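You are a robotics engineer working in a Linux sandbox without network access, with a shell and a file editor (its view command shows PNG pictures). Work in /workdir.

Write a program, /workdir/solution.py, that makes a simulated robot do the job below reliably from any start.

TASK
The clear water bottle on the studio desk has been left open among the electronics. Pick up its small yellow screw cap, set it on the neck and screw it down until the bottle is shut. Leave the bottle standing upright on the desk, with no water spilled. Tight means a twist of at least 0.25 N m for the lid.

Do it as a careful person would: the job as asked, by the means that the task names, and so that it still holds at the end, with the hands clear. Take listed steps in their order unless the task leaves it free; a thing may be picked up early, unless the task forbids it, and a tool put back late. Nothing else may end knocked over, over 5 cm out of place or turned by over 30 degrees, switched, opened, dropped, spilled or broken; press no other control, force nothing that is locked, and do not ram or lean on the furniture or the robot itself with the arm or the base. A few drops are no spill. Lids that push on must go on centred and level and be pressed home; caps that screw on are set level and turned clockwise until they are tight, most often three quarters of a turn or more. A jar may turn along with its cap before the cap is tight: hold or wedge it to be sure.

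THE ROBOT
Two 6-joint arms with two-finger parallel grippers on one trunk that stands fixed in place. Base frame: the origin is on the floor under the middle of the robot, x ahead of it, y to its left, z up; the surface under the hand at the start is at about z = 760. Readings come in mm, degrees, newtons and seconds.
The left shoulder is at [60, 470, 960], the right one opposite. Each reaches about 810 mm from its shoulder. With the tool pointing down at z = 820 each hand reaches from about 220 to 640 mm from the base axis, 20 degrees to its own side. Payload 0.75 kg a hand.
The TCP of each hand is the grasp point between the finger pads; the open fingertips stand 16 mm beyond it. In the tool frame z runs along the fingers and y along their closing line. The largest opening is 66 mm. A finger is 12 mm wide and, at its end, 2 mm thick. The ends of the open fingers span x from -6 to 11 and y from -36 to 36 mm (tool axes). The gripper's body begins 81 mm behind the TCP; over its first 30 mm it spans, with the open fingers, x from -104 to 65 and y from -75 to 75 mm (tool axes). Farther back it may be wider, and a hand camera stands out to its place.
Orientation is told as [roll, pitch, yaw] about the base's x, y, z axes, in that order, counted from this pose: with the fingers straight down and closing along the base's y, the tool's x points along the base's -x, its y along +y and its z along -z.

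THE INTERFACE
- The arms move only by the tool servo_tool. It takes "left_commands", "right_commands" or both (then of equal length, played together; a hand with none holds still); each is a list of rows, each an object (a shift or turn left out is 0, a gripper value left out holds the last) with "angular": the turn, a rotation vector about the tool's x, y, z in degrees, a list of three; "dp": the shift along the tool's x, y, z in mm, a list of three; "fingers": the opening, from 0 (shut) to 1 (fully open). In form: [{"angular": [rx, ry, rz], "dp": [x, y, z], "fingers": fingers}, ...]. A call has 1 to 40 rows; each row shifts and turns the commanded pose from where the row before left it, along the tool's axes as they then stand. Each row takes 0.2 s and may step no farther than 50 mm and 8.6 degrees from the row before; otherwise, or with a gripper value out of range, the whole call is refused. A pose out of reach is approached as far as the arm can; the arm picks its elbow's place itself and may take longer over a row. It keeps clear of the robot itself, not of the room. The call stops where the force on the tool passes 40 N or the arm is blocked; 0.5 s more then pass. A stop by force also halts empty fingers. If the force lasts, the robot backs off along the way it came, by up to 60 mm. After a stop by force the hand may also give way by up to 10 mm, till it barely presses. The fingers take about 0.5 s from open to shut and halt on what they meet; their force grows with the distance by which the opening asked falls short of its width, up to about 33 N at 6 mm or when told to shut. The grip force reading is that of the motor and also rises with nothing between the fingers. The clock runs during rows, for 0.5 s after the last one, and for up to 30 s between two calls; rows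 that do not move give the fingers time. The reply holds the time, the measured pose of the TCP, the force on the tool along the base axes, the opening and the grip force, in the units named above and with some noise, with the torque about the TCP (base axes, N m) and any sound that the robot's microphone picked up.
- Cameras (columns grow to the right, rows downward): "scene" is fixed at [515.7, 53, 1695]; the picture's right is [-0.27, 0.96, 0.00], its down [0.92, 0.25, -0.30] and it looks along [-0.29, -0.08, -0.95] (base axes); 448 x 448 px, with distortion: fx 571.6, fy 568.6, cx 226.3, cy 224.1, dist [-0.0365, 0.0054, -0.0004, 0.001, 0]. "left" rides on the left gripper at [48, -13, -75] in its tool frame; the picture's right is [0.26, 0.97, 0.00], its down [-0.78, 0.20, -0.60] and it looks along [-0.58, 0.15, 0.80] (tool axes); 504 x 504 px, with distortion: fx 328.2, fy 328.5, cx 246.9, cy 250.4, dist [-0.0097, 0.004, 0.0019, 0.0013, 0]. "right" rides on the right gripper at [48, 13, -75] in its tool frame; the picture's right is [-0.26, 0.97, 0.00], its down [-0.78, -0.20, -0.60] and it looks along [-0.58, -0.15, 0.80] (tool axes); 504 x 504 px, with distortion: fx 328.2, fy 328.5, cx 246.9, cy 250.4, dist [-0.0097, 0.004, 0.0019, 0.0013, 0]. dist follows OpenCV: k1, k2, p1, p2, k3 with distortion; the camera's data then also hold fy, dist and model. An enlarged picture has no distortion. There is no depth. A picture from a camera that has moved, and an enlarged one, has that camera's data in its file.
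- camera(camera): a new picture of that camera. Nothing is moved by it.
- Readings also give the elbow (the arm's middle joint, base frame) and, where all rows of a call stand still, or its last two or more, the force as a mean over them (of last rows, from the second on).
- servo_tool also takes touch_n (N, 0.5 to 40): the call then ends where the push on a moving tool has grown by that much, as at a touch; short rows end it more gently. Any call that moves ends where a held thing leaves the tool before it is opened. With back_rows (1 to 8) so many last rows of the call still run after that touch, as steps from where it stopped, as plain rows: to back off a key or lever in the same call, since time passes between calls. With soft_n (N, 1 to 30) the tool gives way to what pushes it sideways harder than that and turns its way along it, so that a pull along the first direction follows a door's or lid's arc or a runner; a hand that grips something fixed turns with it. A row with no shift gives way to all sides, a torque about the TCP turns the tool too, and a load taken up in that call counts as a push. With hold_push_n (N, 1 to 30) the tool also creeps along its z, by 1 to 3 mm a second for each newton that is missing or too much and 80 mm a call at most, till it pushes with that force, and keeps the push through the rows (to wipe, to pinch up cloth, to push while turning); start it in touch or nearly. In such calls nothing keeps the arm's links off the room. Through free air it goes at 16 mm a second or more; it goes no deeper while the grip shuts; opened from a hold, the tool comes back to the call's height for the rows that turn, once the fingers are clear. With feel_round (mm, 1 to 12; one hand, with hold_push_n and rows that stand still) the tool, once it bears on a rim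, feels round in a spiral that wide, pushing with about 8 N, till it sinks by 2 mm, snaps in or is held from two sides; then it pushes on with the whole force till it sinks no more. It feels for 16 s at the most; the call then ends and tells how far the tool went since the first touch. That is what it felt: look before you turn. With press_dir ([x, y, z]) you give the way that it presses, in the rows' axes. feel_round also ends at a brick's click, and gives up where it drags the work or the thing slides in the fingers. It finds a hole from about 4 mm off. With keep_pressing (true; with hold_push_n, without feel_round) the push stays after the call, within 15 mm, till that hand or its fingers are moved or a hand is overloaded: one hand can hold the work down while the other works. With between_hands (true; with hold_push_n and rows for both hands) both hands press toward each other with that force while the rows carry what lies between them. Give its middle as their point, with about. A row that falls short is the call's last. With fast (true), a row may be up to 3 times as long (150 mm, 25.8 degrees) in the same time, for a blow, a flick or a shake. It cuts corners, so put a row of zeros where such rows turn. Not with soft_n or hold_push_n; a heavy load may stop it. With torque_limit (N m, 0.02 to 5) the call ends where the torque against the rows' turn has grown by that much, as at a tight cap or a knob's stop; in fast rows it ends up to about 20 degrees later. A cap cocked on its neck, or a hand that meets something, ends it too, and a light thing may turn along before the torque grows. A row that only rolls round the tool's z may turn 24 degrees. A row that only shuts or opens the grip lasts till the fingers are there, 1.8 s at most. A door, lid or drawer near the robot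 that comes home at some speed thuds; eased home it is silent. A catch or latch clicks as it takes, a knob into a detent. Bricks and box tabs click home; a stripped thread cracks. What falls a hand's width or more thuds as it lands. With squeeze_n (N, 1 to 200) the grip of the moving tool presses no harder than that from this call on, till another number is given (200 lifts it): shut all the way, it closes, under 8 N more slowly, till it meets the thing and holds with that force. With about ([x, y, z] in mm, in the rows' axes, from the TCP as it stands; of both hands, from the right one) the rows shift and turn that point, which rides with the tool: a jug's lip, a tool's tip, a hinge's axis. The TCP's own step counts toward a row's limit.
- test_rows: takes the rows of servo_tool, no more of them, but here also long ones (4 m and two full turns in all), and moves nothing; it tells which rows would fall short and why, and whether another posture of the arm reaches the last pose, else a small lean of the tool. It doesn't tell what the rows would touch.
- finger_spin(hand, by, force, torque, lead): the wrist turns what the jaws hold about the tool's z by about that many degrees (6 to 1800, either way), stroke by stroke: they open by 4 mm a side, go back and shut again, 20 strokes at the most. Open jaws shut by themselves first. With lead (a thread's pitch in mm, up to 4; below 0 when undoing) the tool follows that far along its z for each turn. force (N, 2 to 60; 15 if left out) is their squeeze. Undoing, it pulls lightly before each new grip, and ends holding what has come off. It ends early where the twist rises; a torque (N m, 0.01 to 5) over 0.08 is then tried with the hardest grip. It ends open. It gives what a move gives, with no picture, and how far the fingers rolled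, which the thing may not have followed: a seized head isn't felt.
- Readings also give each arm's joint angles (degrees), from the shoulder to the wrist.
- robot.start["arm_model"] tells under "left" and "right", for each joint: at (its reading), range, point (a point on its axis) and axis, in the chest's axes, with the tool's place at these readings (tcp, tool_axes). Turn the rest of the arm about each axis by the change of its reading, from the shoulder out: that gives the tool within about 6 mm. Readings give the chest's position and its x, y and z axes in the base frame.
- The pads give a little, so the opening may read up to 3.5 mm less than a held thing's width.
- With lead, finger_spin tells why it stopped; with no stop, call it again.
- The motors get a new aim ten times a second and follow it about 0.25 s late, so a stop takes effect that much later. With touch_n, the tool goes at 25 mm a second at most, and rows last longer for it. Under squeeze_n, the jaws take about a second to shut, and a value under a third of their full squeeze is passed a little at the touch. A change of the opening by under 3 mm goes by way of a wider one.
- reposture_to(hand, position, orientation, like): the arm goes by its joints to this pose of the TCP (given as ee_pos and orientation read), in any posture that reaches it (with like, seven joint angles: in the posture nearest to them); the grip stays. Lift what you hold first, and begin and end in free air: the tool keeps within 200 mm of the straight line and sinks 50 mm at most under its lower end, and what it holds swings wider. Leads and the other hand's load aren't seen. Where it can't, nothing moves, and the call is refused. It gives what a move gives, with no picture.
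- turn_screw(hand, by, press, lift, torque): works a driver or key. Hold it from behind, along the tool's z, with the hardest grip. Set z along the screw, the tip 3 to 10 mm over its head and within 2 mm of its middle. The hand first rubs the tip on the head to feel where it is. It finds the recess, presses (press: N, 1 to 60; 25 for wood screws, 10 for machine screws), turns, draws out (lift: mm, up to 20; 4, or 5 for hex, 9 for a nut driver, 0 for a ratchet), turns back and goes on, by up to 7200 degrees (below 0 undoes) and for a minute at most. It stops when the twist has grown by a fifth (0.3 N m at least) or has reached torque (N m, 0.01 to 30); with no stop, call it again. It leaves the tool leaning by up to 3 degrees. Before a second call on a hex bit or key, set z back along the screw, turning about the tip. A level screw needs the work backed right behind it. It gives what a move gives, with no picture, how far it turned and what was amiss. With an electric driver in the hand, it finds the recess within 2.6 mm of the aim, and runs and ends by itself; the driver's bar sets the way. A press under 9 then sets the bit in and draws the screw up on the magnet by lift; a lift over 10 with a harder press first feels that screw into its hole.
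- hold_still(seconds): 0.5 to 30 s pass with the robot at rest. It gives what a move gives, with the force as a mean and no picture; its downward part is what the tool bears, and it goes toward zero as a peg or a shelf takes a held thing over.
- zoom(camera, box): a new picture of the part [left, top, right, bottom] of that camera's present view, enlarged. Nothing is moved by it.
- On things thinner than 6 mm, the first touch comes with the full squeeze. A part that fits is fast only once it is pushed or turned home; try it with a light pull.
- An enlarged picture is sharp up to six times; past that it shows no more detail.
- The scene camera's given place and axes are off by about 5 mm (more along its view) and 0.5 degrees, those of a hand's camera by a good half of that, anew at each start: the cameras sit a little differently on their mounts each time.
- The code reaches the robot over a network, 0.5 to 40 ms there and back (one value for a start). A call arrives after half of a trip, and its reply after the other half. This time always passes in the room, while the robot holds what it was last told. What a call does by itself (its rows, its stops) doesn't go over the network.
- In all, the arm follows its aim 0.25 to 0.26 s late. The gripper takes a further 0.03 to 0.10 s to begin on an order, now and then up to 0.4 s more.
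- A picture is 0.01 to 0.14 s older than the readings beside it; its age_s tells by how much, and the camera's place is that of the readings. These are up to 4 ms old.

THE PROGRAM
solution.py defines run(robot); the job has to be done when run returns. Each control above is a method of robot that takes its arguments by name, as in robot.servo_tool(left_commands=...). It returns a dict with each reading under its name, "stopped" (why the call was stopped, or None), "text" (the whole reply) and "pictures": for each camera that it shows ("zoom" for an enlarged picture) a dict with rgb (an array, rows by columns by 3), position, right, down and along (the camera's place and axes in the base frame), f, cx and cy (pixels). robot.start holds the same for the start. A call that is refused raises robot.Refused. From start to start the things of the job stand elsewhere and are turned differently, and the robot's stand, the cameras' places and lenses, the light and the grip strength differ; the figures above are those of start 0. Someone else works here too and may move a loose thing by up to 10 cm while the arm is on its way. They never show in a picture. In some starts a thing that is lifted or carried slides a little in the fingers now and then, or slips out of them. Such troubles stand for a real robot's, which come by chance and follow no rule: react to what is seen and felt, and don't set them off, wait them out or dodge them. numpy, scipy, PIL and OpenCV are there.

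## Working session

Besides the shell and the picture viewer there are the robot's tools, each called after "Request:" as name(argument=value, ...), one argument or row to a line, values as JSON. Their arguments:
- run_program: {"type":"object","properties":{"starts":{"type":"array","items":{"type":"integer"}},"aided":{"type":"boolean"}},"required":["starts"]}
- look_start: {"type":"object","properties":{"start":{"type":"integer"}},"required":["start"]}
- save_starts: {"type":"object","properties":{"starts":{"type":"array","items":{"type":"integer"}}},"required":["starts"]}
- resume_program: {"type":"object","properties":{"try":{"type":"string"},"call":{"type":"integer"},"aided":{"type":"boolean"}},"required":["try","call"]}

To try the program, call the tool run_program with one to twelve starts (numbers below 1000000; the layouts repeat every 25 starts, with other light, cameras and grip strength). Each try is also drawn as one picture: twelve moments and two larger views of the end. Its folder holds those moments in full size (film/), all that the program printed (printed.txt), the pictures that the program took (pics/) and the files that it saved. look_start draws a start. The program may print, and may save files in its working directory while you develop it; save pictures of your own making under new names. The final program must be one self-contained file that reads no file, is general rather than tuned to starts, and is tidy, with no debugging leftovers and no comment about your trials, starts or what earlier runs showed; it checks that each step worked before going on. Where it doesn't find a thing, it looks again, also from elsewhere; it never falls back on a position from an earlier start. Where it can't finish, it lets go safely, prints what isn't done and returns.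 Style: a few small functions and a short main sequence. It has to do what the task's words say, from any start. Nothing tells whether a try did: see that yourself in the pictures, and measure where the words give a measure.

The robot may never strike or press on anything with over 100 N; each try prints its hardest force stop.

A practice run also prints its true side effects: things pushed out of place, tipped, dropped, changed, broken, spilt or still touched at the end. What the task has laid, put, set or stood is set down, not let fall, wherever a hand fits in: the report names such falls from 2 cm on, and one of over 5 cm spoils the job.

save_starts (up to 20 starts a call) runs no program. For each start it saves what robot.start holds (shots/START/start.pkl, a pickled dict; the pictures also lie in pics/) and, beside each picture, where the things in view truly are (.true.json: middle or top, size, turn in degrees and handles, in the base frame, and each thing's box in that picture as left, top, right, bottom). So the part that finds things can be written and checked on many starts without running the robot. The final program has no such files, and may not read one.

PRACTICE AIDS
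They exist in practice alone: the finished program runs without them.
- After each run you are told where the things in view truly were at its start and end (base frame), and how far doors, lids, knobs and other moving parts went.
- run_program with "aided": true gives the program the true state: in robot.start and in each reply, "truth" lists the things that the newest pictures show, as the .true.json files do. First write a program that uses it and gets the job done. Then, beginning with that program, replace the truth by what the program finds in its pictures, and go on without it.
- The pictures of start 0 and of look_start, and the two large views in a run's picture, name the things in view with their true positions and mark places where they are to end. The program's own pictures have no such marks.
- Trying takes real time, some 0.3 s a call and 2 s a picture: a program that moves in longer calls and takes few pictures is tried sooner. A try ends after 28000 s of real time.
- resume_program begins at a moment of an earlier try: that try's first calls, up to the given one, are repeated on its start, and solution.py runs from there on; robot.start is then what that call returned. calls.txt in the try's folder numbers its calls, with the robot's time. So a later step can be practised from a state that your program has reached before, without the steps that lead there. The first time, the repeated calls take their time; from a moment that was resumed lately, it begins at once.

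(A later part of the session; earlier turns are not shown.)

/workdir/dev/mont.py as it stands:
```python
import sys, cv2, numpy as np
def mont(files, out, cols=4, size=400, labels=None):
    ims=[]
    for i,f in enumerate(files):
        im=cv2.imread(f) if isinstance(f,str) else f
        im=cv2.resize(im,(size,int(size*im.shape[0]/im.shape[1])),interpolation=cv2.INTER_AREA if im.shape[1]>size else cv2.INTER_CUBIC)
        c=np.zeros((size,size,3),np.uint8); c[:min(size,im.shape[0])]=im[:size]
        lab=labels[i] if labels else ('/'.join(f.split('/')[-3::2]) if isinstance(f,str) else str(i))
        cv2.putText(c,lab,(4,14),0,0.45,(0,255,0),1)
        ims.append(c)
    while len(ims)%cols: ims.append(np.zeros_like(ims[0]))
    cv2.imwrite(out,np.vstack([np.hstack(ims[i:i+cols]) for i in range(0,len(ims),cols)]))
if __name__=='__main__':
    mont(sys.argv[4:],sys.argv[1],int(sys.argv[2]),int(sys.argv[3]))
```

```bash
cd /workdir; cat dev/p2_hand.py; echo ------------; cat dev/p3_task.py; echo -----------; cat dev/proxy.py
```

```text
# ---------------------------------------------------------------- one arm with its camera

class Hand:
    """Places are in the frame of this arm's own readings. Its wrist truly stands some degrees off: that is skew."""

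    JOINTS = [0, 1, 3, 4, 5, 6]
    NUDGE = np.array([0.07, 0.5, 0.14, 0.14, 0.14, 0.14])  # least change of aim for a joint that sticks

    def __init__(self, robot, side):
        self.robot, self.side = robot, side
        model, chest = robot.start["arm_model"][side], np.array(robot.start["chest axes"]).T
        origin = np.array(robot.start["chest position"])
        self.home, self.limits = np.array(model["at"])[self.JOINTS], np.array(model["range"])[self.JOINTS]
        self.pivots = np.array(model["point"])[self.JOINTS] @ chest.T + origin
        self.axes = unit(np.array(model["axis"])[self.JOINTS] @ chest.T)
        self.home_pose = chest @ model["tcp"] + origin, chest @ np.array(model["tool_axes"]).T
        self.shoulder = self.pivots[1]
        self.skew = np.eye(3)
        self.read(robot.start, anew=True)
        pic = robot.start["pictures"][side]
        self.lens = {**pic, **{k: self.rotation.T @ pic[k] for k in ("right", "down", "along")},
                     "position": self.to_tool(pic["position"])}
        self.lens["position"] = self.lens["position"] + mount_error(self.lens)

    def read(self, reply, anew=False):
        """Take over a reply's readings; with anew, the commanded pose is no longer known any better than they."""
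        side = self.side
        self.position = np.array(reply[side + "_ee_pos"], float)
        turned = Rotation.from_euler("xyz", reply[side + "_orientation"], degrees=True).as_matrix()
        self.rotation = self.skew @ turned @ TOOL_DOWN
        self.joints = np.array(reply[side + "_joint angles"])[self.JOINTS]
        self.width = reply[side + "_width"]
        self.twist = -np.array(reply[side + "_wrist_torque"]) @ self.rotation[:, 2]
        if anew:
            self.aim, self.aim_rotation = self.position, self.rotation
        return reply

    def to_tool(self, point):
        return (point - self.position) @ self.rotation

    def to_base(self, point):
        return self.position + self.rotation @ point

    def kinematics(self, joints):
        """The tool's place, its orientation and the Jacobian (mm and degrees per degree)."""
        rotation, shift, axes, pivots = np.eye(3), np.zeros(3), [], []
        for axis, pivot, change in zip(self.axes, self.pivots, joints - self.home):
            axes.append(rotation @ axis)
            pivots.append(rotation @ pivot + shift)
            rotation = rotation @ turn(axis * change)
            shift = pivots[-1] - rotation @ pivot
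        position = rotation @ self.home_pose[0] + shift
        jacobian = np.vstack([np.radians(np.cross(axes, position - pivots)).T, np.transpose(axes)])
        return position, rotation @ self.home_pose[1], jacobian

    def posture(self, position, rotation, like):
        """Joint angles near these that reach a pose well inside the joints' ranges, or None."""
        joints = np.array(like, float)
        for _ in range(40):
            here, turned, jacobian = self.kinematics(joints)
            error = np.r_[position - here, turn_between(turned, rotation)]
            if np.abs(error).max() < 0.05:
                joints = (joints + 180) % 360 - 180
                inside = np.all(joints > self.limits[:, 0] + 5) and np.all(joints < self.limits[:, 1] - 5)
                return joints if inside else None
            change = np.linalg.solve(jacobian.T @ jacobian + 1e-3 * np.eye(6), jacobian.T @ error)
            joints += change * min(1, 20 / np.abs(change).max())
        return None

    def along_rows(self, shift):
        return self.skew @ shift @ self.aim_rotation

    def servo(self, rows, **options):
        reply = self.robot.servo_tool(**{self.side + "_commands": rows}, **options)
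        return self.read(reply, anew=bool(reply["stopped"]) or "out of reach" in reply["text"] or "hold_push_n" in options)

    def shift(self, shift=(0, 0, 0), twist=(0, 0, 0), step=30.0, pace=8.0, rest=0, **options):
        """Shift and turn the commanded pose (base axes) in even rows. Tells why it stopped short, if it did."""
        shift, twist = np.array(shift, float), np.array(twist, float)
        count = int(np.clip(np.ceil(max(np.linalg.norm(shift) / step, np.linalg.norm(twist) / pace)), 1, 40))
        rows = []
        for _ in range(count):
            rows.append({"dp": (self.along_rows(shift) / count).tolist(),
                         "angular": (twist @ self.aim_rotation / count).tolist()})
            self.aim_rotation = turn(twist / count) @ self.aim_rotation
        self.aim = self.aim + shift
        return self.servo(rows + [{}] * rest, **options)["stopped"]

    def move(self, position, rotation=None, **options):
        """A straight move through free air."""
        twist = np.zeros(3) if rotation is None else turn_between(self.aim_rotation, rotation)
        stopped = self.shift(position - self.aim, twist, **options)
        if stopped:
            raise Trouble(f"the {self.side} hand was held up: {stopped}")

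    def steer(self, position, rotation, **options):
        """Like move, but the command keeps the lead that it has over the tool."""
        self.move(self.aim + position - self.position, rotation @ self.rotation.T @ self.aim_rotation, **options)

    def settle(self, position, rotation, within=(1.0, 1.0, 2.0), degrees=1.0, fine=False):
        """Work off the joints' friction till the tool reads within so much (tool axes) of a pose.

        The shoulder sticks worst; small errors, and with fine all errors, are left to the other joints.
        """
        asked = before = np.zeros(6)
        weights = np.array([1, 1, 1, 0.3, 0.3, 0.3])
        for _ in range(16):
            error = np.r_[position - self.position, turn_between(self.rotation, rotation)]
            if np.all(np.abs(error[:3] @ rotation) <= within) and (fine or np.linalg.norm(error[3:]) <= degrees):
                return True
            jacobian = self.kinematics(self.joints)[2]
            change = np.linalg.lstsq(jacobian, error, rcond=1e-3)[0]
            if fine or abs(change[1]) < 0.4 * degrees:
                change = np.linalg.lstsq(weights[:, None] * jacobian * [1, 0, 1, 1, 1, 1], weights * error, rcond=1e-3)[0]
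            stuck = (change * asked > 0) & (np.abs(change) > 0.7 * np.abs(before)) & (np.abs(change) > 0.4 * self.NUDGE)
            before = change
            asked = np.where(stuck, np.sign(change) * np.maximum(np.abs(change), self.NUDGE), change)
            self.shift(*np.split(jacobian @ asked, 2), step=10)
        return False

    def grip(self, opening, squeeze=200):
        self.servo([{"fingers": opening / 66}, {}, {}], squeeze_n=squeeze)
        return self.width

    def swing(self, position, rotation, like):
        """Go by the joints to a pose, in the posture nearest to these angles."""
        rotation = self.skew.T @ rotation
        joints = self.posture(position, rotation, like)
        if joints is None:
            raise Trouble(f"the {self.side} arm can't reach its place")
        with warnings.catch_warnings():  # a level tool's roll and yaw are not unique
            warnings.simplefilter("ignore")
            orientation = Rotation.from_matrix(rotation @ TOOL_DOWN).as_euler("xyz", degrees=True)
        self.read(self.robot.reposture_to(hand=self.side, position=position.tolist(), orientation=orientation.tolist(),
                                          like=np.insert(joints, 2, 0).tolist()), anew=True)

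    def picture(self, points):
        """An enlarged picture of these points."""
        pose = {k: self.rotation @ self.lens[k] for k in ("right", "down", "along")}
        pose["position"] = self.to_base(self.lens["position"])
        reply = self.robot.zoom(camera=self.side, box=zoom_box({**self.lens, **pose}, points))
        return {**reply["pictures"]["zoom"], **pose}

    def spot(self, shape, guess, spread, behind=None):
        """A picture of the space within spread of a guess, and the likeliest place of a part in it or None."""
        half = np.broadcast_to(spread, 3)
        pic = self.picture(guess + BOX * (half + [17, 17, 8]))
        centre, contrast = search(pic, shape, grid(guess, half, 2.0 + half[0] / 60), behind)
        return pic, centre if contrast > 0.2 else None

    def look(self, shape, guess, spread, level=False, behind=None):
        """The middle of a part, or None. With level, the part is known to stand upright and tells the skew."""
        pic, centre = self.spot(shape, guess, spread, behind)
        if centre is None:
            return None
        fits = [fit(pic, shape, centre + farther * (centre - pic["position"]), level, behind) for farther in (0, 0.08, -0.08)]
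        share, centre, axis = max(fits, key=lambda f: f.share)
        if share < 0.6 or angle(axis, UP) > 15:
            return None
        upright = lean(axis).T
        self.skew, self.rotation, self.aim_rotation = (upright @ r for r in (self.skew, self.rotation, self.aim_rotation))
        return self.position + upright @ (centre - self.position)
------------


# ---------------------------------------------------------------- the job

LEFTWARD = np.array([0.0, 1.0, 0.0])
FROM_ABOVE = turn(90 * UP) @ TOOL_DOWN  # the right hand, its camera looking to the left
REACH_IN = heading(-80)
FROM_SIDE = np.column_stack([UP, np.cross(REACH_IN, UP), REACH_IN])  # the left hand, its camera on top
SIDE_JOINTS = (50, 0, 130, -30, -50, -160)
LEFT_REST = np.array([330.0, 300.0, 1090.0])
VANTAGES = np.array([(400.0, -190.0, 1070.0), (330.0, -120.0, 1070.0), (430.0, -360.0, 1070.0)])
PATCHES = [np.array([x, y]) for y in (40, -120, -280, 200) for x in (420, 270, 570)]
RIGHT_REACH = 505.0
WAIST, SHOULDER = 7.0, 25.0  # below the ring: where the bottle is carried, and where it is held against the twist
CAP_IN_HAND = np.array([0.0, 0.0, 13.5])
PITCH = 3.0


def see(hand, shape, guess, spread, **options):
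    centre = hand.look(shape, guess, spread, **options)
    if centre is None:
        raise Trouble(f"the {hand.side} hand lost sight of the {shape.name}")
    return centre


def aloft(right, point):
    """The place over a point, or as near as the right arm gets to it, that is clear of the bottle."""
    away = (point - right.shoulder)[:2]
    return np.r_[right.shoulder[:2] + away * min(1, 470 / np.linalg.norm(away)), 1050]


def find(right, shape):
    right.move(aloft(right, right.position))
    for vantage in VANTAGES:
        right.move(vantage, FROM_ABOVE)
        for patch in PATCHES:
            centre = right.spot(shape, np.r_[patch, shape.z], (90, 90, 14))[1]
            if centre is not None:
                centre = right.look(shape, centre, 25, level=shape is RING)
            if centre is not None and abs(centre[2] - shape.z) < 30:
                return centre
    raise Trouble(f"the {shape.name} is not to be seen")


def work_place(right, bottle, cap):
    x = np.clip(410, *sorted((bottle[0], cap[0])))
    return np.array([x, right.shoulder[1] + np.sqrt(RIGHT_REACH ** 2 - (x - right.shoulder[0]) ** 2), RING.z])


def reach_bottle(left, place):
    left.swing(place - 130 * REACH_IN + 105 * UP, FROM_SIDE, SIDE_JOINTS)
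    ring = see(left, RING, place, 60)
    for back, above, spread in ((100, 75, 25), (25, 35, 14)):
        left.move(ring - back * REACH_IN + above * UP, FROM_SIDE)
        ring = see(left, RING, ring, spread, level=True)
    left.move(ring - WAIST * UP, FROM_SIDE, step=10)


def grip_bottle(left, below):
    ring = see(left, RING, left.position + WAIST * UP, 16)
    left.settle(ring - below * UP, FROM_SIDE, (2, 1, 2), fine=True)
    width = left.grip(0)
    return ring


def run(robot):
    left, right = Hand(robot, "left"), Hand(robot, "right")
    left.move(LEFT_REST, TOOL_DOWN)
    bottle, cap = find(right, RING), find(right, CAP)
    right.move(VANTAGES[2])
    reach_bottle(left, bottle)
    ring = see(left, RING, left.position + WAIST * UP, 16)
    for below in (-8, -4, 0, 3, 6, 9, 12, 15, 20, 25, 30, 35):
        left.settle(ring - below * UP, FROM_SIDE, (0.7, 1, 2), fine=True)
        left.look(RING, ring, 5)
        left.grip(0, 8); left.grip(0)
        left.look(RING, ring, 5)
        left.grip(66)
-----------


# ---- development logging only ----
import pickle as _pk, sys as _sys, traceback as _tb
np.set_printoptions(precision=1, suppress=True, linewidth=220)
_LOG = []; _NOTES = []; _FITS = []; _LAST = {}
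def note(*a):
    _NOTES.append('[%d t%.0f] ' % (len(_LOG) - 1, _LAST.get('time', 0)) + ' '.join(('%.2f' % x if isinstance(x, float) else str(x)) for x in a))
def _truth():
    return ' '.join('%s(%d %d %d t%s y%d f%d)' % (n[:1], *t['centre'], t['tilt'], t['yaw'], t['foot_top_z'][0]) for n, t in _LAST.get('things', {}).items())
class _Proxy:
    def __init__(s, robot):
        s._r = robot; s.start = robot.start; s.Refused = robot.Refused; _LOG.append(('start', {}, robot.start))
    def __getattr__(s, name):
        f = getattr(s._r, name)
        def call(**k):
            r = f(**k); _LOG.append((name, k, r))
            if 'time' in r: _LAST['time'] = r['time']
            if 'truth' in r: _LAST['things'] = {t['name']: t for t in r['truth'] if t['name'] in ('lid', 'water bottle')}
            if 'time' in r:
                extra = [l[:260] for l in r['text'].split('\n') if not l.startswith(('time', 'left_', 'right_', 'chest', 'right joints', 'left joints', 'stops so far'))]
                if extra: note('   TEXT', name, extra)
            return r
        return call
_fit = fit; _TRY = []
def fit(*a, **k):
    f = _fit(*a, **k); _TRY.append((f, a)); return f
_search = search; _C = [0]
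def search(*a, **k):
    r = _search(*a, **k); _C[0] = float(r[1]); return r
_look = Hand.look
def _l(self, shape, guess, spread, **k):
    del _TRY[:]
    r = _look(self, shape, guess, spread, **k); by = _sys._getframe(1).f_code.co_name
    if by == 'see': by = _sys._getframe(2).f_code.co_name
    if _TRY:
        f, a = max(_TRY, key=lambda t: t[0].share)
        _FITS.append(dict(call=len(_LOG) - 1, pic=a[0], shape=shape.name, guess=guess, spread=spread, centre=f.centre, axis=f.axis, share=f.share, k=k, by=by))
        note(' ', by, self.side[0], shape.name[0], r, 'tool', self.to_tool(f.centre if r is None else r), *(['tilt', np.degrees(f.axis[:2]), 'skew', turn_between(np.eye(3), self.skew)] if k.get('level') else []), 'c', _C[0], 'sh', [int(100 * t[0].share) for t in _TRY], '|', _truth())
    else: note(' ', by, self.side[0], shape.name[0], 'NOTHING at', guess, _C[0], '|', _truth())
    return r
Hand.look = _l
_settle = Hand.settle
def _s(self, p, R, *a, **k):
    n = len(_LOG); ok = _settle(self, p, R, *a, **k)
    note('  settle', self.side, ok, len(_LOG) - n, 'err', (p - self.position) @ R, turn_between(self.rotation, R), 'at', self.position, 'q', self.joints); return ok
Hand.settle = _s
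_grip = Hand.grip
def _g(self, *a, **k):
    w = _grip(self, *a, **k); note('  grip', self.side, a, k, w, 'force', _LOG[-1][2][self.side + '_gripper_force']); return w
Hand.grip = _g
_run = run
def run(robot):
    try:
        _run(_Proxy(robot))
    except BaseException:
        note(_tb.format_exc()); raise
    finally:
        _pk.dump(_LOG, open('calls.pkl', 'wb')); _pk.dump(_FITS, open('fits.pkl', 'wb')); open('notes.txt', 'w').write('\n'.join(_NOTES) + '\n')
```

```bash
cd /workdir; sed -n '/the job$/,/development logging/p' runs/012_start0/solution.py; cat dev/tl.py; cat dev/resume_head.py; cat dev/showfits.py; ls runs/012_start0 runs/012_start1
```

```text
# ---------------------------------------------------------------- the job

LEFTWARD = np.array([0.0, 1.0, 0.0])
FROM_ABOVE = turn(90 * UP) @ TOOL_DOWN  # the right hand, its camera looking to the left
REACH_IN = heading(-80)
FROM_SIDE = np.column_stack([UP, np.cross(REACH_IN, UP), REACH_IN])  # the left hand, its camera on top
SIDE_JOINTS = (50, 0, 130, -30, -50, -160)
LEFT_REST = np.array([330.0, 300.0, 1090.0])
VANTAGES = np.array([(400.0, -190.0, 1070.0), (330.0, -120.0, 1070.0), (430.0, -360.0, 1070.0)])
PATCHES = [np.array([x, y]) for y in (40, -120, -280, 200) for x in (420, 270, 570)]
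RIGHT_REACH = 505.0
NECK_IN_HAND = np.array([25.0, 0.0, 0.0])
CAP_IN_HAND = np.array([0.0, 0.0, 13.5])
PITCH = 3.0


def must(seen, what):
    if not seen:
        raise Trouble(f"lost sight of the {what}")
    return seen


def aloft(right, point):
    """The place over a point, or as near as the right arm gets to it, that is clear of the bottle."""
    away = (point - right.shoulder)[:2]
    return np.r_[right.shoulder[:2] + away * min(1, 470 / np.linalg.norm(away)), 1050]


def find(right, shape):
    right.move(aloft(right, right.position))
    for vantage in VANTAGES:
        right.move(vantage, FROM_ABOVE)
        for patch in PATCHES:
            seen = right.look(shape, np.r_[patch, shape.z], (90, 90, 14))
            if seen and abs(seen.centre[2] - shape.z) < 30:
                return seen.centre
    raise Trouble(f"the {shape.name} is not to be seen")


def work_place(right, bottle, cap):
    x = np.clip(410, *sorted((bottle[0], cap[0])))
    return np.array([x, right.shoulder[1] + np.sqrt(RIGHT_REACH ** 2 - (x - right.shoulder[0]) ** 2), RING.z])


def grip_bottle(left, ring):
    rotation = lean(ring.axis) @ FROM_SIDE
    for _ in range(4):
        left.settle(ring.centre - rotation @ NECK_IN_HAND, rotation, (3, 1, 2), fine=True)
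        ring = must(left.look(RING, ring.centre, 10, ring.axis), "bottle")
        if np.all(np.abs(left.to_tool(ring.centre) - NECK_IN_HAND) < (5, 1.5, 3)):
            break
    if not 26 < left.grip(0) < 48:
        raise Trouble("the left hand missed the bottle")


def take_bottle(left, place):
    left.swing(place - 130 * REACH_IN + 105 * UP, FROM_SIDE, SIDE_JOINTS)
    ring = must(left.look(RING, place, 60), "bottle")
    for back, above, spread in ((100, 75, 20), (25, 35, 14)):
        rotation = lean(ring.axis) @ FROM_SIDE
        left.move(ring.centre + rotation @ [above, 0, -back], rotation)
        ring = must(left.look(RING, ring.centre, spread, ring.axis, free_tilt=True), "bottle")
    rotation = lean(ring.axis) @ FROM_SIDE
    left.move(ring.centre - rotation @ NECK_IN_HAND, rotation, step=10)
    grip_bottle(left, ring)


def carry_bottle(left, shift):
    start, rotation = left.position + 20 * UP, left.rotation
    left.settle(start, rotation, (4, 8, 8), 2)
    for share in np.linspace(0, 1, 2 + int(np.linalg.norm(shift) / 20))[1:]:
        left.steer(start + share * shift, rotation, step=8)
    left.servo([{}] * 20, hold_push_n=3, press_dir=(-UP @ left.aim_rotation).tolist())
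    left.grip(66)
    grip_bottle(left, must(left.look(RING, left.to_base(NECK_IN_HAND), 14, rotation[:, 0]), "bottle"))


def held_cap(right):
    if not 26 < right.width < 34:
        raise Trouble("the cap is not in the hand")
    return must(right.look(CAP, right.to_base(CAP_IN_HAND), 6, -right.rotation[:, 2]), "cap")


def grip_cap(right, cap, rotation):
    for _ in range(3):
        right.settle(cap.centre - rotation @ CAP_IN_HAND, rotation, (0.7, 0.8, 1), fine=True)
        cap = must(right.look(CAP, cap.centre, 6, cap.axis), "cap")
        if np.all(np.abs(right.to_tool(cap.centre) - CAP_IN_HAND) < 1.5):
            break
    right.grip(0)


def pick_cap(right, place):
    right.move(aloft(right, place - 100 * LEFTWARD), FROM_ABOVE)
    right.move(place - 100 * LEFTWARD + 110 * UP)
    cap = must(right.look(CAP, place, 25), "cap")
    for back, above, spread in ((100, 50, 12), (0, 45, 10), (0, 25, 6)):
        rotation = lean(cap.axis) @ FROM_ABOVE
        right.move(cap.centre + rotation @ [back, 0, -above], rotation)
        right.settle(cap.centre + rotation @ [back, 0, -above], rotation, (2, 2, 4))
        cap = must(right.look(CAP, cap.centre, spread, cap.axis, free_tilt=back > 0), "cap")
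    right.steer(cap.centre - rotation @ CAP_IN_HAND, rotation, step=5)
    grip_cap(right, cap, rotation)
    right.move(right.aim + 35 * UP, step=10)
    held_cap(right)
    return rotation


def set_cap(right, place, rotation):
    axis = -rotation[:, 2]
    right.move(np.r_[right.aim[:2], place[2] + 75])
    right.move(place - 110 * LEFTWARD + 75 * UP)
    ring = must(right.look(RING, place, 40, axis, behind=held_cap(right)), "bottle")
    right.move(ring.centre + rotation @ [-5, 0, -65], rotation)
    right.settle(ring.centre + rotation @ [-5, 0, -56], rotation, (2, 2, 4))
    for _ in range(6):
        cap = held_cap(right)
        ring = must(right.look(RING, ring.centre, 8, axis, behind=cap), "bottle")
        gap = (cap.centre - ring.centre) @ rotation
        if np.all(np.abs(gap[:2]) < 0.8) and -gap[2] < 34:
            break
        right.settle(ring.centre + 30 * axis - rotation @ right.to_tool(cap.centre), rotation, (0.5, 0.5, 2), fine=True)
    in_hand = right.to_tool(cap.centre)

    def height():
        return (right.to_base(in_hand) - ring.centre) @ axis

    right.servo([{}] * 10, hold_push_n=3)
    note('touch', height(), right.position)
    right.shift(twist=(right.joints[5] + 165) * -right.aim_rotation[:, 2], hold_push_n=3)
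    note('back', height(), right.position)
    right.shift(twist=120 * right.aim_rotation[:, 2], hold_push_n=3, torque_limit=0.25)
    note('forth', height(), right.position)
    return height


def regrip(right):
    cap = Seen(right.to_base(CAP_IN_HAND), -right.rotation[:, 2])
    position, rotation = right.position, right.rotation
    right.grip(50)
    right.settle(position, rotation, (3, 3, 3))
    back = (right.joints[5] + 165) * -rotation[:, 2]
    right.shift(twist=(right.joints[5] + 165) * -right.aim_rotation[:, 2], pace=20)
    grip_cap(right, must(right.look(CAP, cap.centre, 8, cap.axis), "cap"), turn(back) @ rotation)


def screw_down(right, height):
    turned, firm = 0, []
    while turned < 1000:
        if right.joints[5] > (165 if firm else 125):
            regrip(right)
        by, before, down = 4 if firm else 40, right.joints[5], right.aim_rotation[:, 2]
        stopped = right.shift(by * PITCH / 360 * down, by * down, pace=5, rest=3, torque_limit=0.25)
        turned += right.joints[5] - before
        note('turn', turned, right.twist, height(), right.width, right.position, _LOG[-1][2]['left_wrist_torque'][2])
        firm = firm + [right.twist] if stopped or right.twist > 0.17 else []
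        if firm and (max(firm) > 0.45 or len(firm) > 8):
            return max(firm)
    raise Trouble("the cap doesn't get tight")


def let_go(left, right):
    position, rotation = right.position, right.rotation
    right.grip(55)
    right.steer(position + 60 * UP, rotation, step=10)
    right.move(aloft(right, right.position - 120 * LEFTWARD))
    left.grip(66)
    left.move(left.aim - 120 * REACH_IN + 60 * UP, step=12)


def run(robot):
    left, right = Hand(robot, "left"), Hand(robot, "right")
    left.move(LEFT_REST, TOOL_DOWN)
    bottle, cap = find(right, RING), find(right, CAP)
    place = work_place(right, bottle, cap)
    note('found', bottle, cap, 'work', place)
    right.move(VANTAGES[2])
    take_bottle(left, bottle)
    if np.linalg.norm((bottle - cap)[:2]) < 160:
        shift = (cap[1] + 170 - bottle[1]) * LEFTWARD
        carry_bottle(left, shift)
        bottle = bottle + shift
    rotation = pick_cap(right, cap)
    right.move(np.r_[place[:2] - [0, 180], right.aim[2]])
    carry_bottle(left, (place - bottle) * [1, 1, 0])
    height = set_cap(right, place, rotation)
    screw_down(right, height)
    let_go(left, right)
    robot.camera(camera='left'); note('end', _truth())


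# ---- development logging only ----
import pickle,sys,numpy as np
np.set_printoptions(precision=1, suppress=True, linewidth=200)
log=pickle.load(open(sys.argv[1]+'/calls.pkl','rb'))
side=sys.argv[2]
a=int(sys.argv[3]) if len(sys.argv)>3 else 0; b=int(sys.argv[4]) if len(sys.argv)>4 else 9999
o='left' if side=='right' else 'right'
for i,(n,k,r) in enumerate(log):
    if not a<=i<=b: continue
    if side+'_ee_pos' in r:
        rows=k.get(side+'_commands',[])
        if not rows and n=='servo_tool': continue
        print(i,len(rows),','.join(x[:4] for x in k if 'commands' not in x),np.array(r[side+'_ee_pos']),np.delete(r[side+'_joint angles'],2),'w',r[side+'_width'],'F',np.array(r[side+'_force']).round().astype(int),'Tz',r[side+'_wrist_torque'][2],'ow',r[o+'_width'],(r['stopped'] or '')[:75])
    elif 'truth' in r: print(i,' '.join('%s(%d %d %d t%s y%d f%d)' % (t['name'][:1], *t['centre'], t['tilt'], t['yaw'], t['foot_top_z'][0]) for t in r['truth'] if t['name'] in ('lid','water bottle')))

def resumed(robot, folder):
    import pickle
    log = pickle.load(open('/workdir/runs/%s/calls.pkl' % folder, 'rb'))
    now = robot.start
    robot.start = log[0][2]
    left, right = Hand(robot, 'left'), Hand(robot, 'right')
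    r = robot.hold_still(seconds=0.5)
    left.read(r, True); right.read(r, True)
    return left, right

def state(right, tag):
    r = [l for l in _LOG if 'time' in l[2]][-1][2]
    note(tag, right.position, 'j6', right.joints[5], 'w', right.width, 'F', r['right_force'], 'T', r['right_wrist_torque'], 'TL', r['left_wrist_torque'], _truth())

def both(left, right, tag):
    left.read(left.robot.hold_still(seconds=0.5))
    pic = left.picture(left.to_base([33, 0, 0]) + BOX * 22); cv2.imwrite('L_%s.png' % tag, pic['rgb'][:, :, ::-1])
    pic = right.picture(right.to_base([0, 0, 22]) + BOX * 22); cv2.imwrite('R_%s.png' % tag, pic['rgb'][:, :, ::-1])
    state(right, tag)
import pickle,sys
sys.path.insert(0,'/workdir/dev')
import p1_vision as V
from p1_vision import *
from mont import mont
def draw(f,crop=True):
    pic=f['pic']; sh=CAP if f['shape']=='cap' else RING
    im=cv2.resize(pic['rgb'][:,:,::-1].copy(),None,fx=2,fy=2)
    P,n=outline(pic,sh,f['centre'],f['axis']); px=project(pic,f['centre']+P)
    for p in px: cv2.circle(im,tuple(int(x) for x in p*2+0.5),2,(255,0,0),-1)
    if not crop: return im
    c=project(pic,f['centre'])*2; h=int(np.ptp(px,axis=0).max()*1.7)
    return cv2.getRectSubPix(im,(2*h,2*h),tuple(c))
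if __name__=='__main__':
    F=pickle.load(open(sys.argv[1]+'/fits.pkl','rb')); a=int(sys.argv[2]) if len(sys.argv)>2 else 0; b=int(sys.argv[3]) if len(sys.argv)>3 else 9999
    F=[f for f in F if a<=f['call']<=b]
    n=len(F); cols=6 if n>8 else min(4,n)
    mont([draw(f,len(sys.argv)<5) for f in F],'/workdir/dev/m.png',cols,270 if n>8 else 400,['%d %.2f'%(f['call'],f['share']) for f in F])
runs/012_start0:
calls.pkl
calls.txt
film
film.png
fits.pkl
pics
printed.txt
solution.py

runs/012_start1:
calls.pkl
calls.txt
film
film.png
fits.pkl
pics
printed.txt
solution.py
```

```bash
cd /workdir; cat runs/012_start1/notes.txt | cut -c1-260
```

```text
cat: runs/012_start1/notes.txt: No such file or directory
```

```bash
cd /workdir; ls shots | head -40 | tr '\n' ' '; ls shots/0 shots/0/pics; python3 - <<'E'
import json,glob,numpy as np
for s in range(25):
    T={}
    for f in glob.glob(f'shots/{s}/pics/*.true.json'):
        d=json.load(open(f))
        for t in (d if isinstance(d,list) else d.get('things',[])): T[t['name']]=t
    if s==0: print(T.keys()); print(T.get('water')); print(T['water bottle'])
    b=np.array(T['water bottle']['centre']); c=np.array(T['lid']['centre']) if 'lid' in T else np.full(3,np.nan)
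    print(s,b,c,'d',round(np.linalg.norm((b-c)[:2])),'rR b',round(np.linalg.norm(b[:2]-[60,-470])),'rR c',np.linalg.norm(c[:2]-[60,-470]).round(),'rL b',round(np.linalg.norm(b[:2]-[60,470])), {k:t['centre'][:2] for k,t in T.items() if k not in('lid','water bottle','water') and 'centre' in t} if s<4 else '')
E
```

```text
0 1 10 11 12 13 14 15 16 17 18 19 2 20 21 22 23 24 3 4 5 6 7 8 9 shots/0:
pics
start.pkl

shots/0/pics:
000_left.json
000_left.png
000_left.true.json
000_right.json
000_right.png
000_right.true.json
000_scene.json
000_scene.png
000_scene.true.json
dict_keys(['water bottle', 'lid', 'right arrow key', 'keypad zero key', 'down arrow key', 'left arrow key', 'keypad full-stop key', 'keypad enter key', 'second control key', 'space bar'])
None
{'name': 'water bottle', 'centre': [461.0, 39.0, 866.0], 'size': [64.0, 64.0, 213.0], 'yaw': 109.0, 'tilt': 0, 'foot_top_z': [760.0, 973.0], 'box': [72, 186, 172, 343]}
0 [461.  39. 866.] [340. -20. 766.] d 135 rR b 648 rR c 530.0 rL b 589 {'right arrow key': [587.0, -60.0], 'keypad zero key': [588.0, -92.0], 'down arrow key': [587.0, -42.0], 'left arrow key': [587.0, -24.0], 'keypad full-stop key': [588.0, -119.0], 'keypad enter key': [588.0, -138.0], 'second control key': [586.0, 3.0], 'space bar': [585.0, 126.0]}
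1 [354.  50. 866.] [340. -20. 766.] d 71 rR b 597 rR c 530.0 rL b 513 {'right arrow key': [587.0, -60.0], 'keypad zero key': [588.0, -92.0], 'down arrow key': [587.0, -42.0], 'left arrow key': [587.0, -24.0], 'keypad full-stop key': [588.0, -119.0], 'keypad enter key': [588.0, -137.0], 'second control key': [586.0, 4.0], 'menu key': [586.0, 29.0], 'keypad one key': [606.0, -83.0], 'up arrow key': [605.0, -42.0], 'keypad two key': [606.0, -101.0], 'keypad three key': [606.0, -119.0]}
2 [365.  62. 866.] [ 440. -120.  766.] d 197 rR b 613 rR c 517.0 rL b 509 {}
3 [438.  72. 866.] [ 490. -170.  766.] d 248 rR b 661 rR c 524.0 rL b 549 {}
4 [440.  47. 866.] [390. -70. 766.] d 127 rR b 642 rR c 519.0 rL b 569 
5 [415. -27. 866.] [340. -70. 766.] d 86 rR b 568 rR c 488.0 rL b 611 
6 [427.  29. 866.] [ 340. -120.  766.] d 173 rR b 619 rR c 448.0 rL b 574 
7 [448.  29. 866.] [ 490. -170.  766.] d 203 rR b 632 rR c 524.0 rL b 587 
8 [367.  44. 866.] [ 440. -120.  766.] d 180 rR b 599 rR c 517.0 rL b 525 
9 [481.  73. 866.] [ 340. -120.  766.] d 239 rR b 687 rR c 448.0 rL b 579 
10 [402.  42. 866.] [490. -70. 766.] d 142 rR b 616 rR c 587.0 rL b 548 
11 [415.  24. 866.] [340. -20. 766.] d 87 rR b 608 rR c 530.0 rL b 570 
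12 [399.  15. 866.] [ 340. -120.  766.] d 147 rR b 592 rR c 448.0 rL b 567 
13 [505.  96. 866.] [340. -20. 766.] d 202 rR b 720 rR c 530.0 rL b 581 
14 [356.  49. 866.] [ 440. -120.  766.] d 189 rR b 597 rR c 517.0 rL b 515 
15 [369.  10. 866.] [ 390. -120.  766.] d 132 rR b 571 rR c 481.0 rL b 554 
16 [405.  44. 866.] [490. -70. 766.] d 142 rR b 619 rR c 587.0 rL b 548 
17 [350.  82. 866.] [ 440. -120.  766.] d 221 rR b 624 rR c 517.0 rL b 484 
18 [338.  84. 866.] [ 340. -120.  766.] d 204 rR b 620 rR c 448.0 rL b 476 
19 [442.  83. 866.] [ 490. -170.  766.] d 258 rR b 672 rR c 524.0 rL b 544 
20 [408.  58. 866.] [340. -70. 766.] d 145 rR b 632 rR c 488.0 rL b 539 
21 [343.  68. 866.] [440. -20. 766.] d 131 rR b 608 rR c 589.0 rL b 492 
22 [488.  26. 866.] [340. -20. 766.] d 155 rR b 655 rR c 530.0 rL b 617 
23 [383.  53. 866.] [440. -20. 766.] d 93 rR b 615 rR c 589.0 rL b 527 
24 [397.  19. 866.] [ 440. -220.  766.] d 243 rR b 594 rR c 455.0 rL b 563 
```

View /workdir/runs/012_start1/film.png

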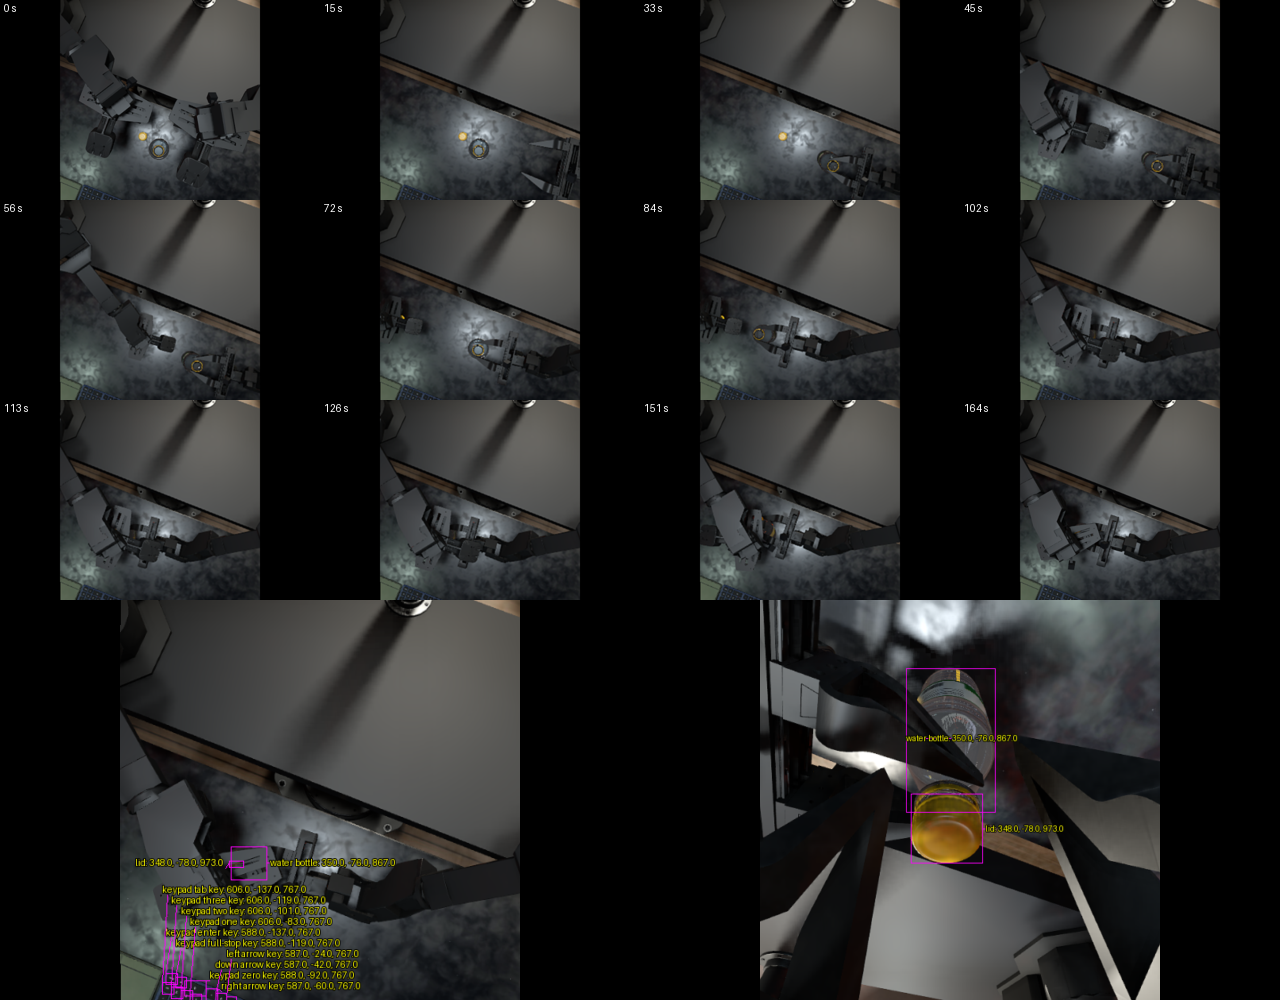

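```bash
cd /workdir; tail -60 runs/012_start1/printed.txt | cut -c1-250; python3 - <<'E'
import pickle
L=pickle.load(open('runs/012_start1/calls.pkl','rb'))
print(len(L)); print(L[-3][2]['text'])
E
```

```text
Traceback (most recent call last):
  File "solution.py", line 594, in run
    _run(_Proxy(robot))
    ~~~~^^^^^^^^^^^^^^^
  File "solution.py", line 543, in run
    screw_down(right, height)
    ~~~~~~~~~~^^^^^^^^^^^^^^^
  File "solution.py", line 507, in screw_down
    regrip(right)
    ~~~~~~^^^^^^^
  File "solution.py", line 500, in regrip
    grip_cap(right, must(right.look(CAP, cap.centre, 8, cap.axis), "cap"), turn(back) @ rotation)
    ~~~~~~~~^^^^^^^^^^^^^^^^^^^^^^^^^^^^^^^^^^^^^^^^^^^^^^^^^^^^^^^^^^^^^^^^^^^^^^^^^^^^^^^^^^^^^
  File "solution.py", line 443, in grip_cap
    cap = must(right.look(CAP, cap.centre, 6, cap.axis), "cap")
  File "solution.py", line 375, in must
    raise Trouble(f"lost sight of the {what}")
<run_path>.Trouble: lost sight of the cap

During handling of the above exception, another exception occurred:

Traceback (most recent call last):
  File "solution.py", line 598, in run
    _pk.dump(_LOG, open('calls.pkl', 'wb')); _pk.dump(_FITS, open('fits.pkl', 'wb')); open('notes.txt', 'w').write('\n'.join(_NOTES) + '\n')
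                                             ~~~~~~~~^^^^^^^^^^^^^^^^^^^^^^^^^^^^^^^
_pickle.PicklingError: Can't pickle <class '<run_path>.Seen'>: import of module '<run_path>' failed
160
time: 163.5
left_ee_pos: [375.1, -67.6, 935.2]
left_orientation: [33.3, 86.7, 133.1]
left_force: [2.1, 0.7, 3.9]
left_wrist_torque: [0.06, -0.14, -0.03]
left_width: 28.9
left_gripper_force: 31.2
left_joint angles: [50.5, 38.2, 0.0, 97.4, -40.3, -50.2, -151.3]
left_elbow: [207.6, 287.8, 1157.7]
right_ee_pos: [370.4, -68.5, 990.1]
right_orientation: [-4.0, 0.5, -143.4]
right_force: [-7.9, -7.6, -2.3]
right_wrist_torque: [0.01, -0.14, -0.03]
right_width: 50.0
right_gripper_force: 0.0
right_joint angles: [50.8, 30.2, 0.0, 59.8, 3.7, 88.5, -165.9]
right_elbow: [188.4, -313.6, 1187.7]
right joints allow a turn about the tool's z of: [340.0, 0.0]
chest position: [0.2, 0.1, 959.9]
chest axes: [[1.0, 0.0, 0.0], [0.0, 1.0, 0.0], [0.0, 0.0, 1.0]]
```

```bash
cd /workdir; cat dev/mont.py; python3 dev/mont.py dev/m.png 3 448 shots/0/pics/000_scene.png shots/13/pics/000_scene.png shots/23/pics/000_scene.png shots/24/pics/000_scene.png shots/7/pics/000_scene.png shots/9/pics/000_scene.png
```

```text
import sys, cv2, numpy as np
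def mont(files, out, cols=4, size=400, labels=None):
    ims=[]
    for i,f in enumerate(files):
        im=cv2.imread(f) if isinstance(f,str) else f
        im=cv2.resize(im,(size,int(size*im.shape[0]/im.shape[1])),interpolation=cv2.INTER_AREA if im.shape[1]>size else cv2.INTER_CUBIC)
        c=np.zeros((size,size,3),np.uint8); c[:min(size,im.shape[0])]=im[:size]
        lab=labels[i] if labels else ('/'.join(f.split('/')[-3::2]) if isinstance(f,str) else str(i))
        cv2.putText(c,lab,(4,14),0,0.45,(0,255,0),1)
        ims.append(c)
    while len(ims)%cols: ims.append(np.zeros_like(ims[0]))
    cv2.imwrite(out,np.vstack([np.hstack(ims[i:i+cols]) for i in range(0,len(ims),cols)]))
if __name__=='__main__':
    mont(sys.argv[4:],sys.argv[1],int(sys.argv[2]),int(sys.argv[3]))
```

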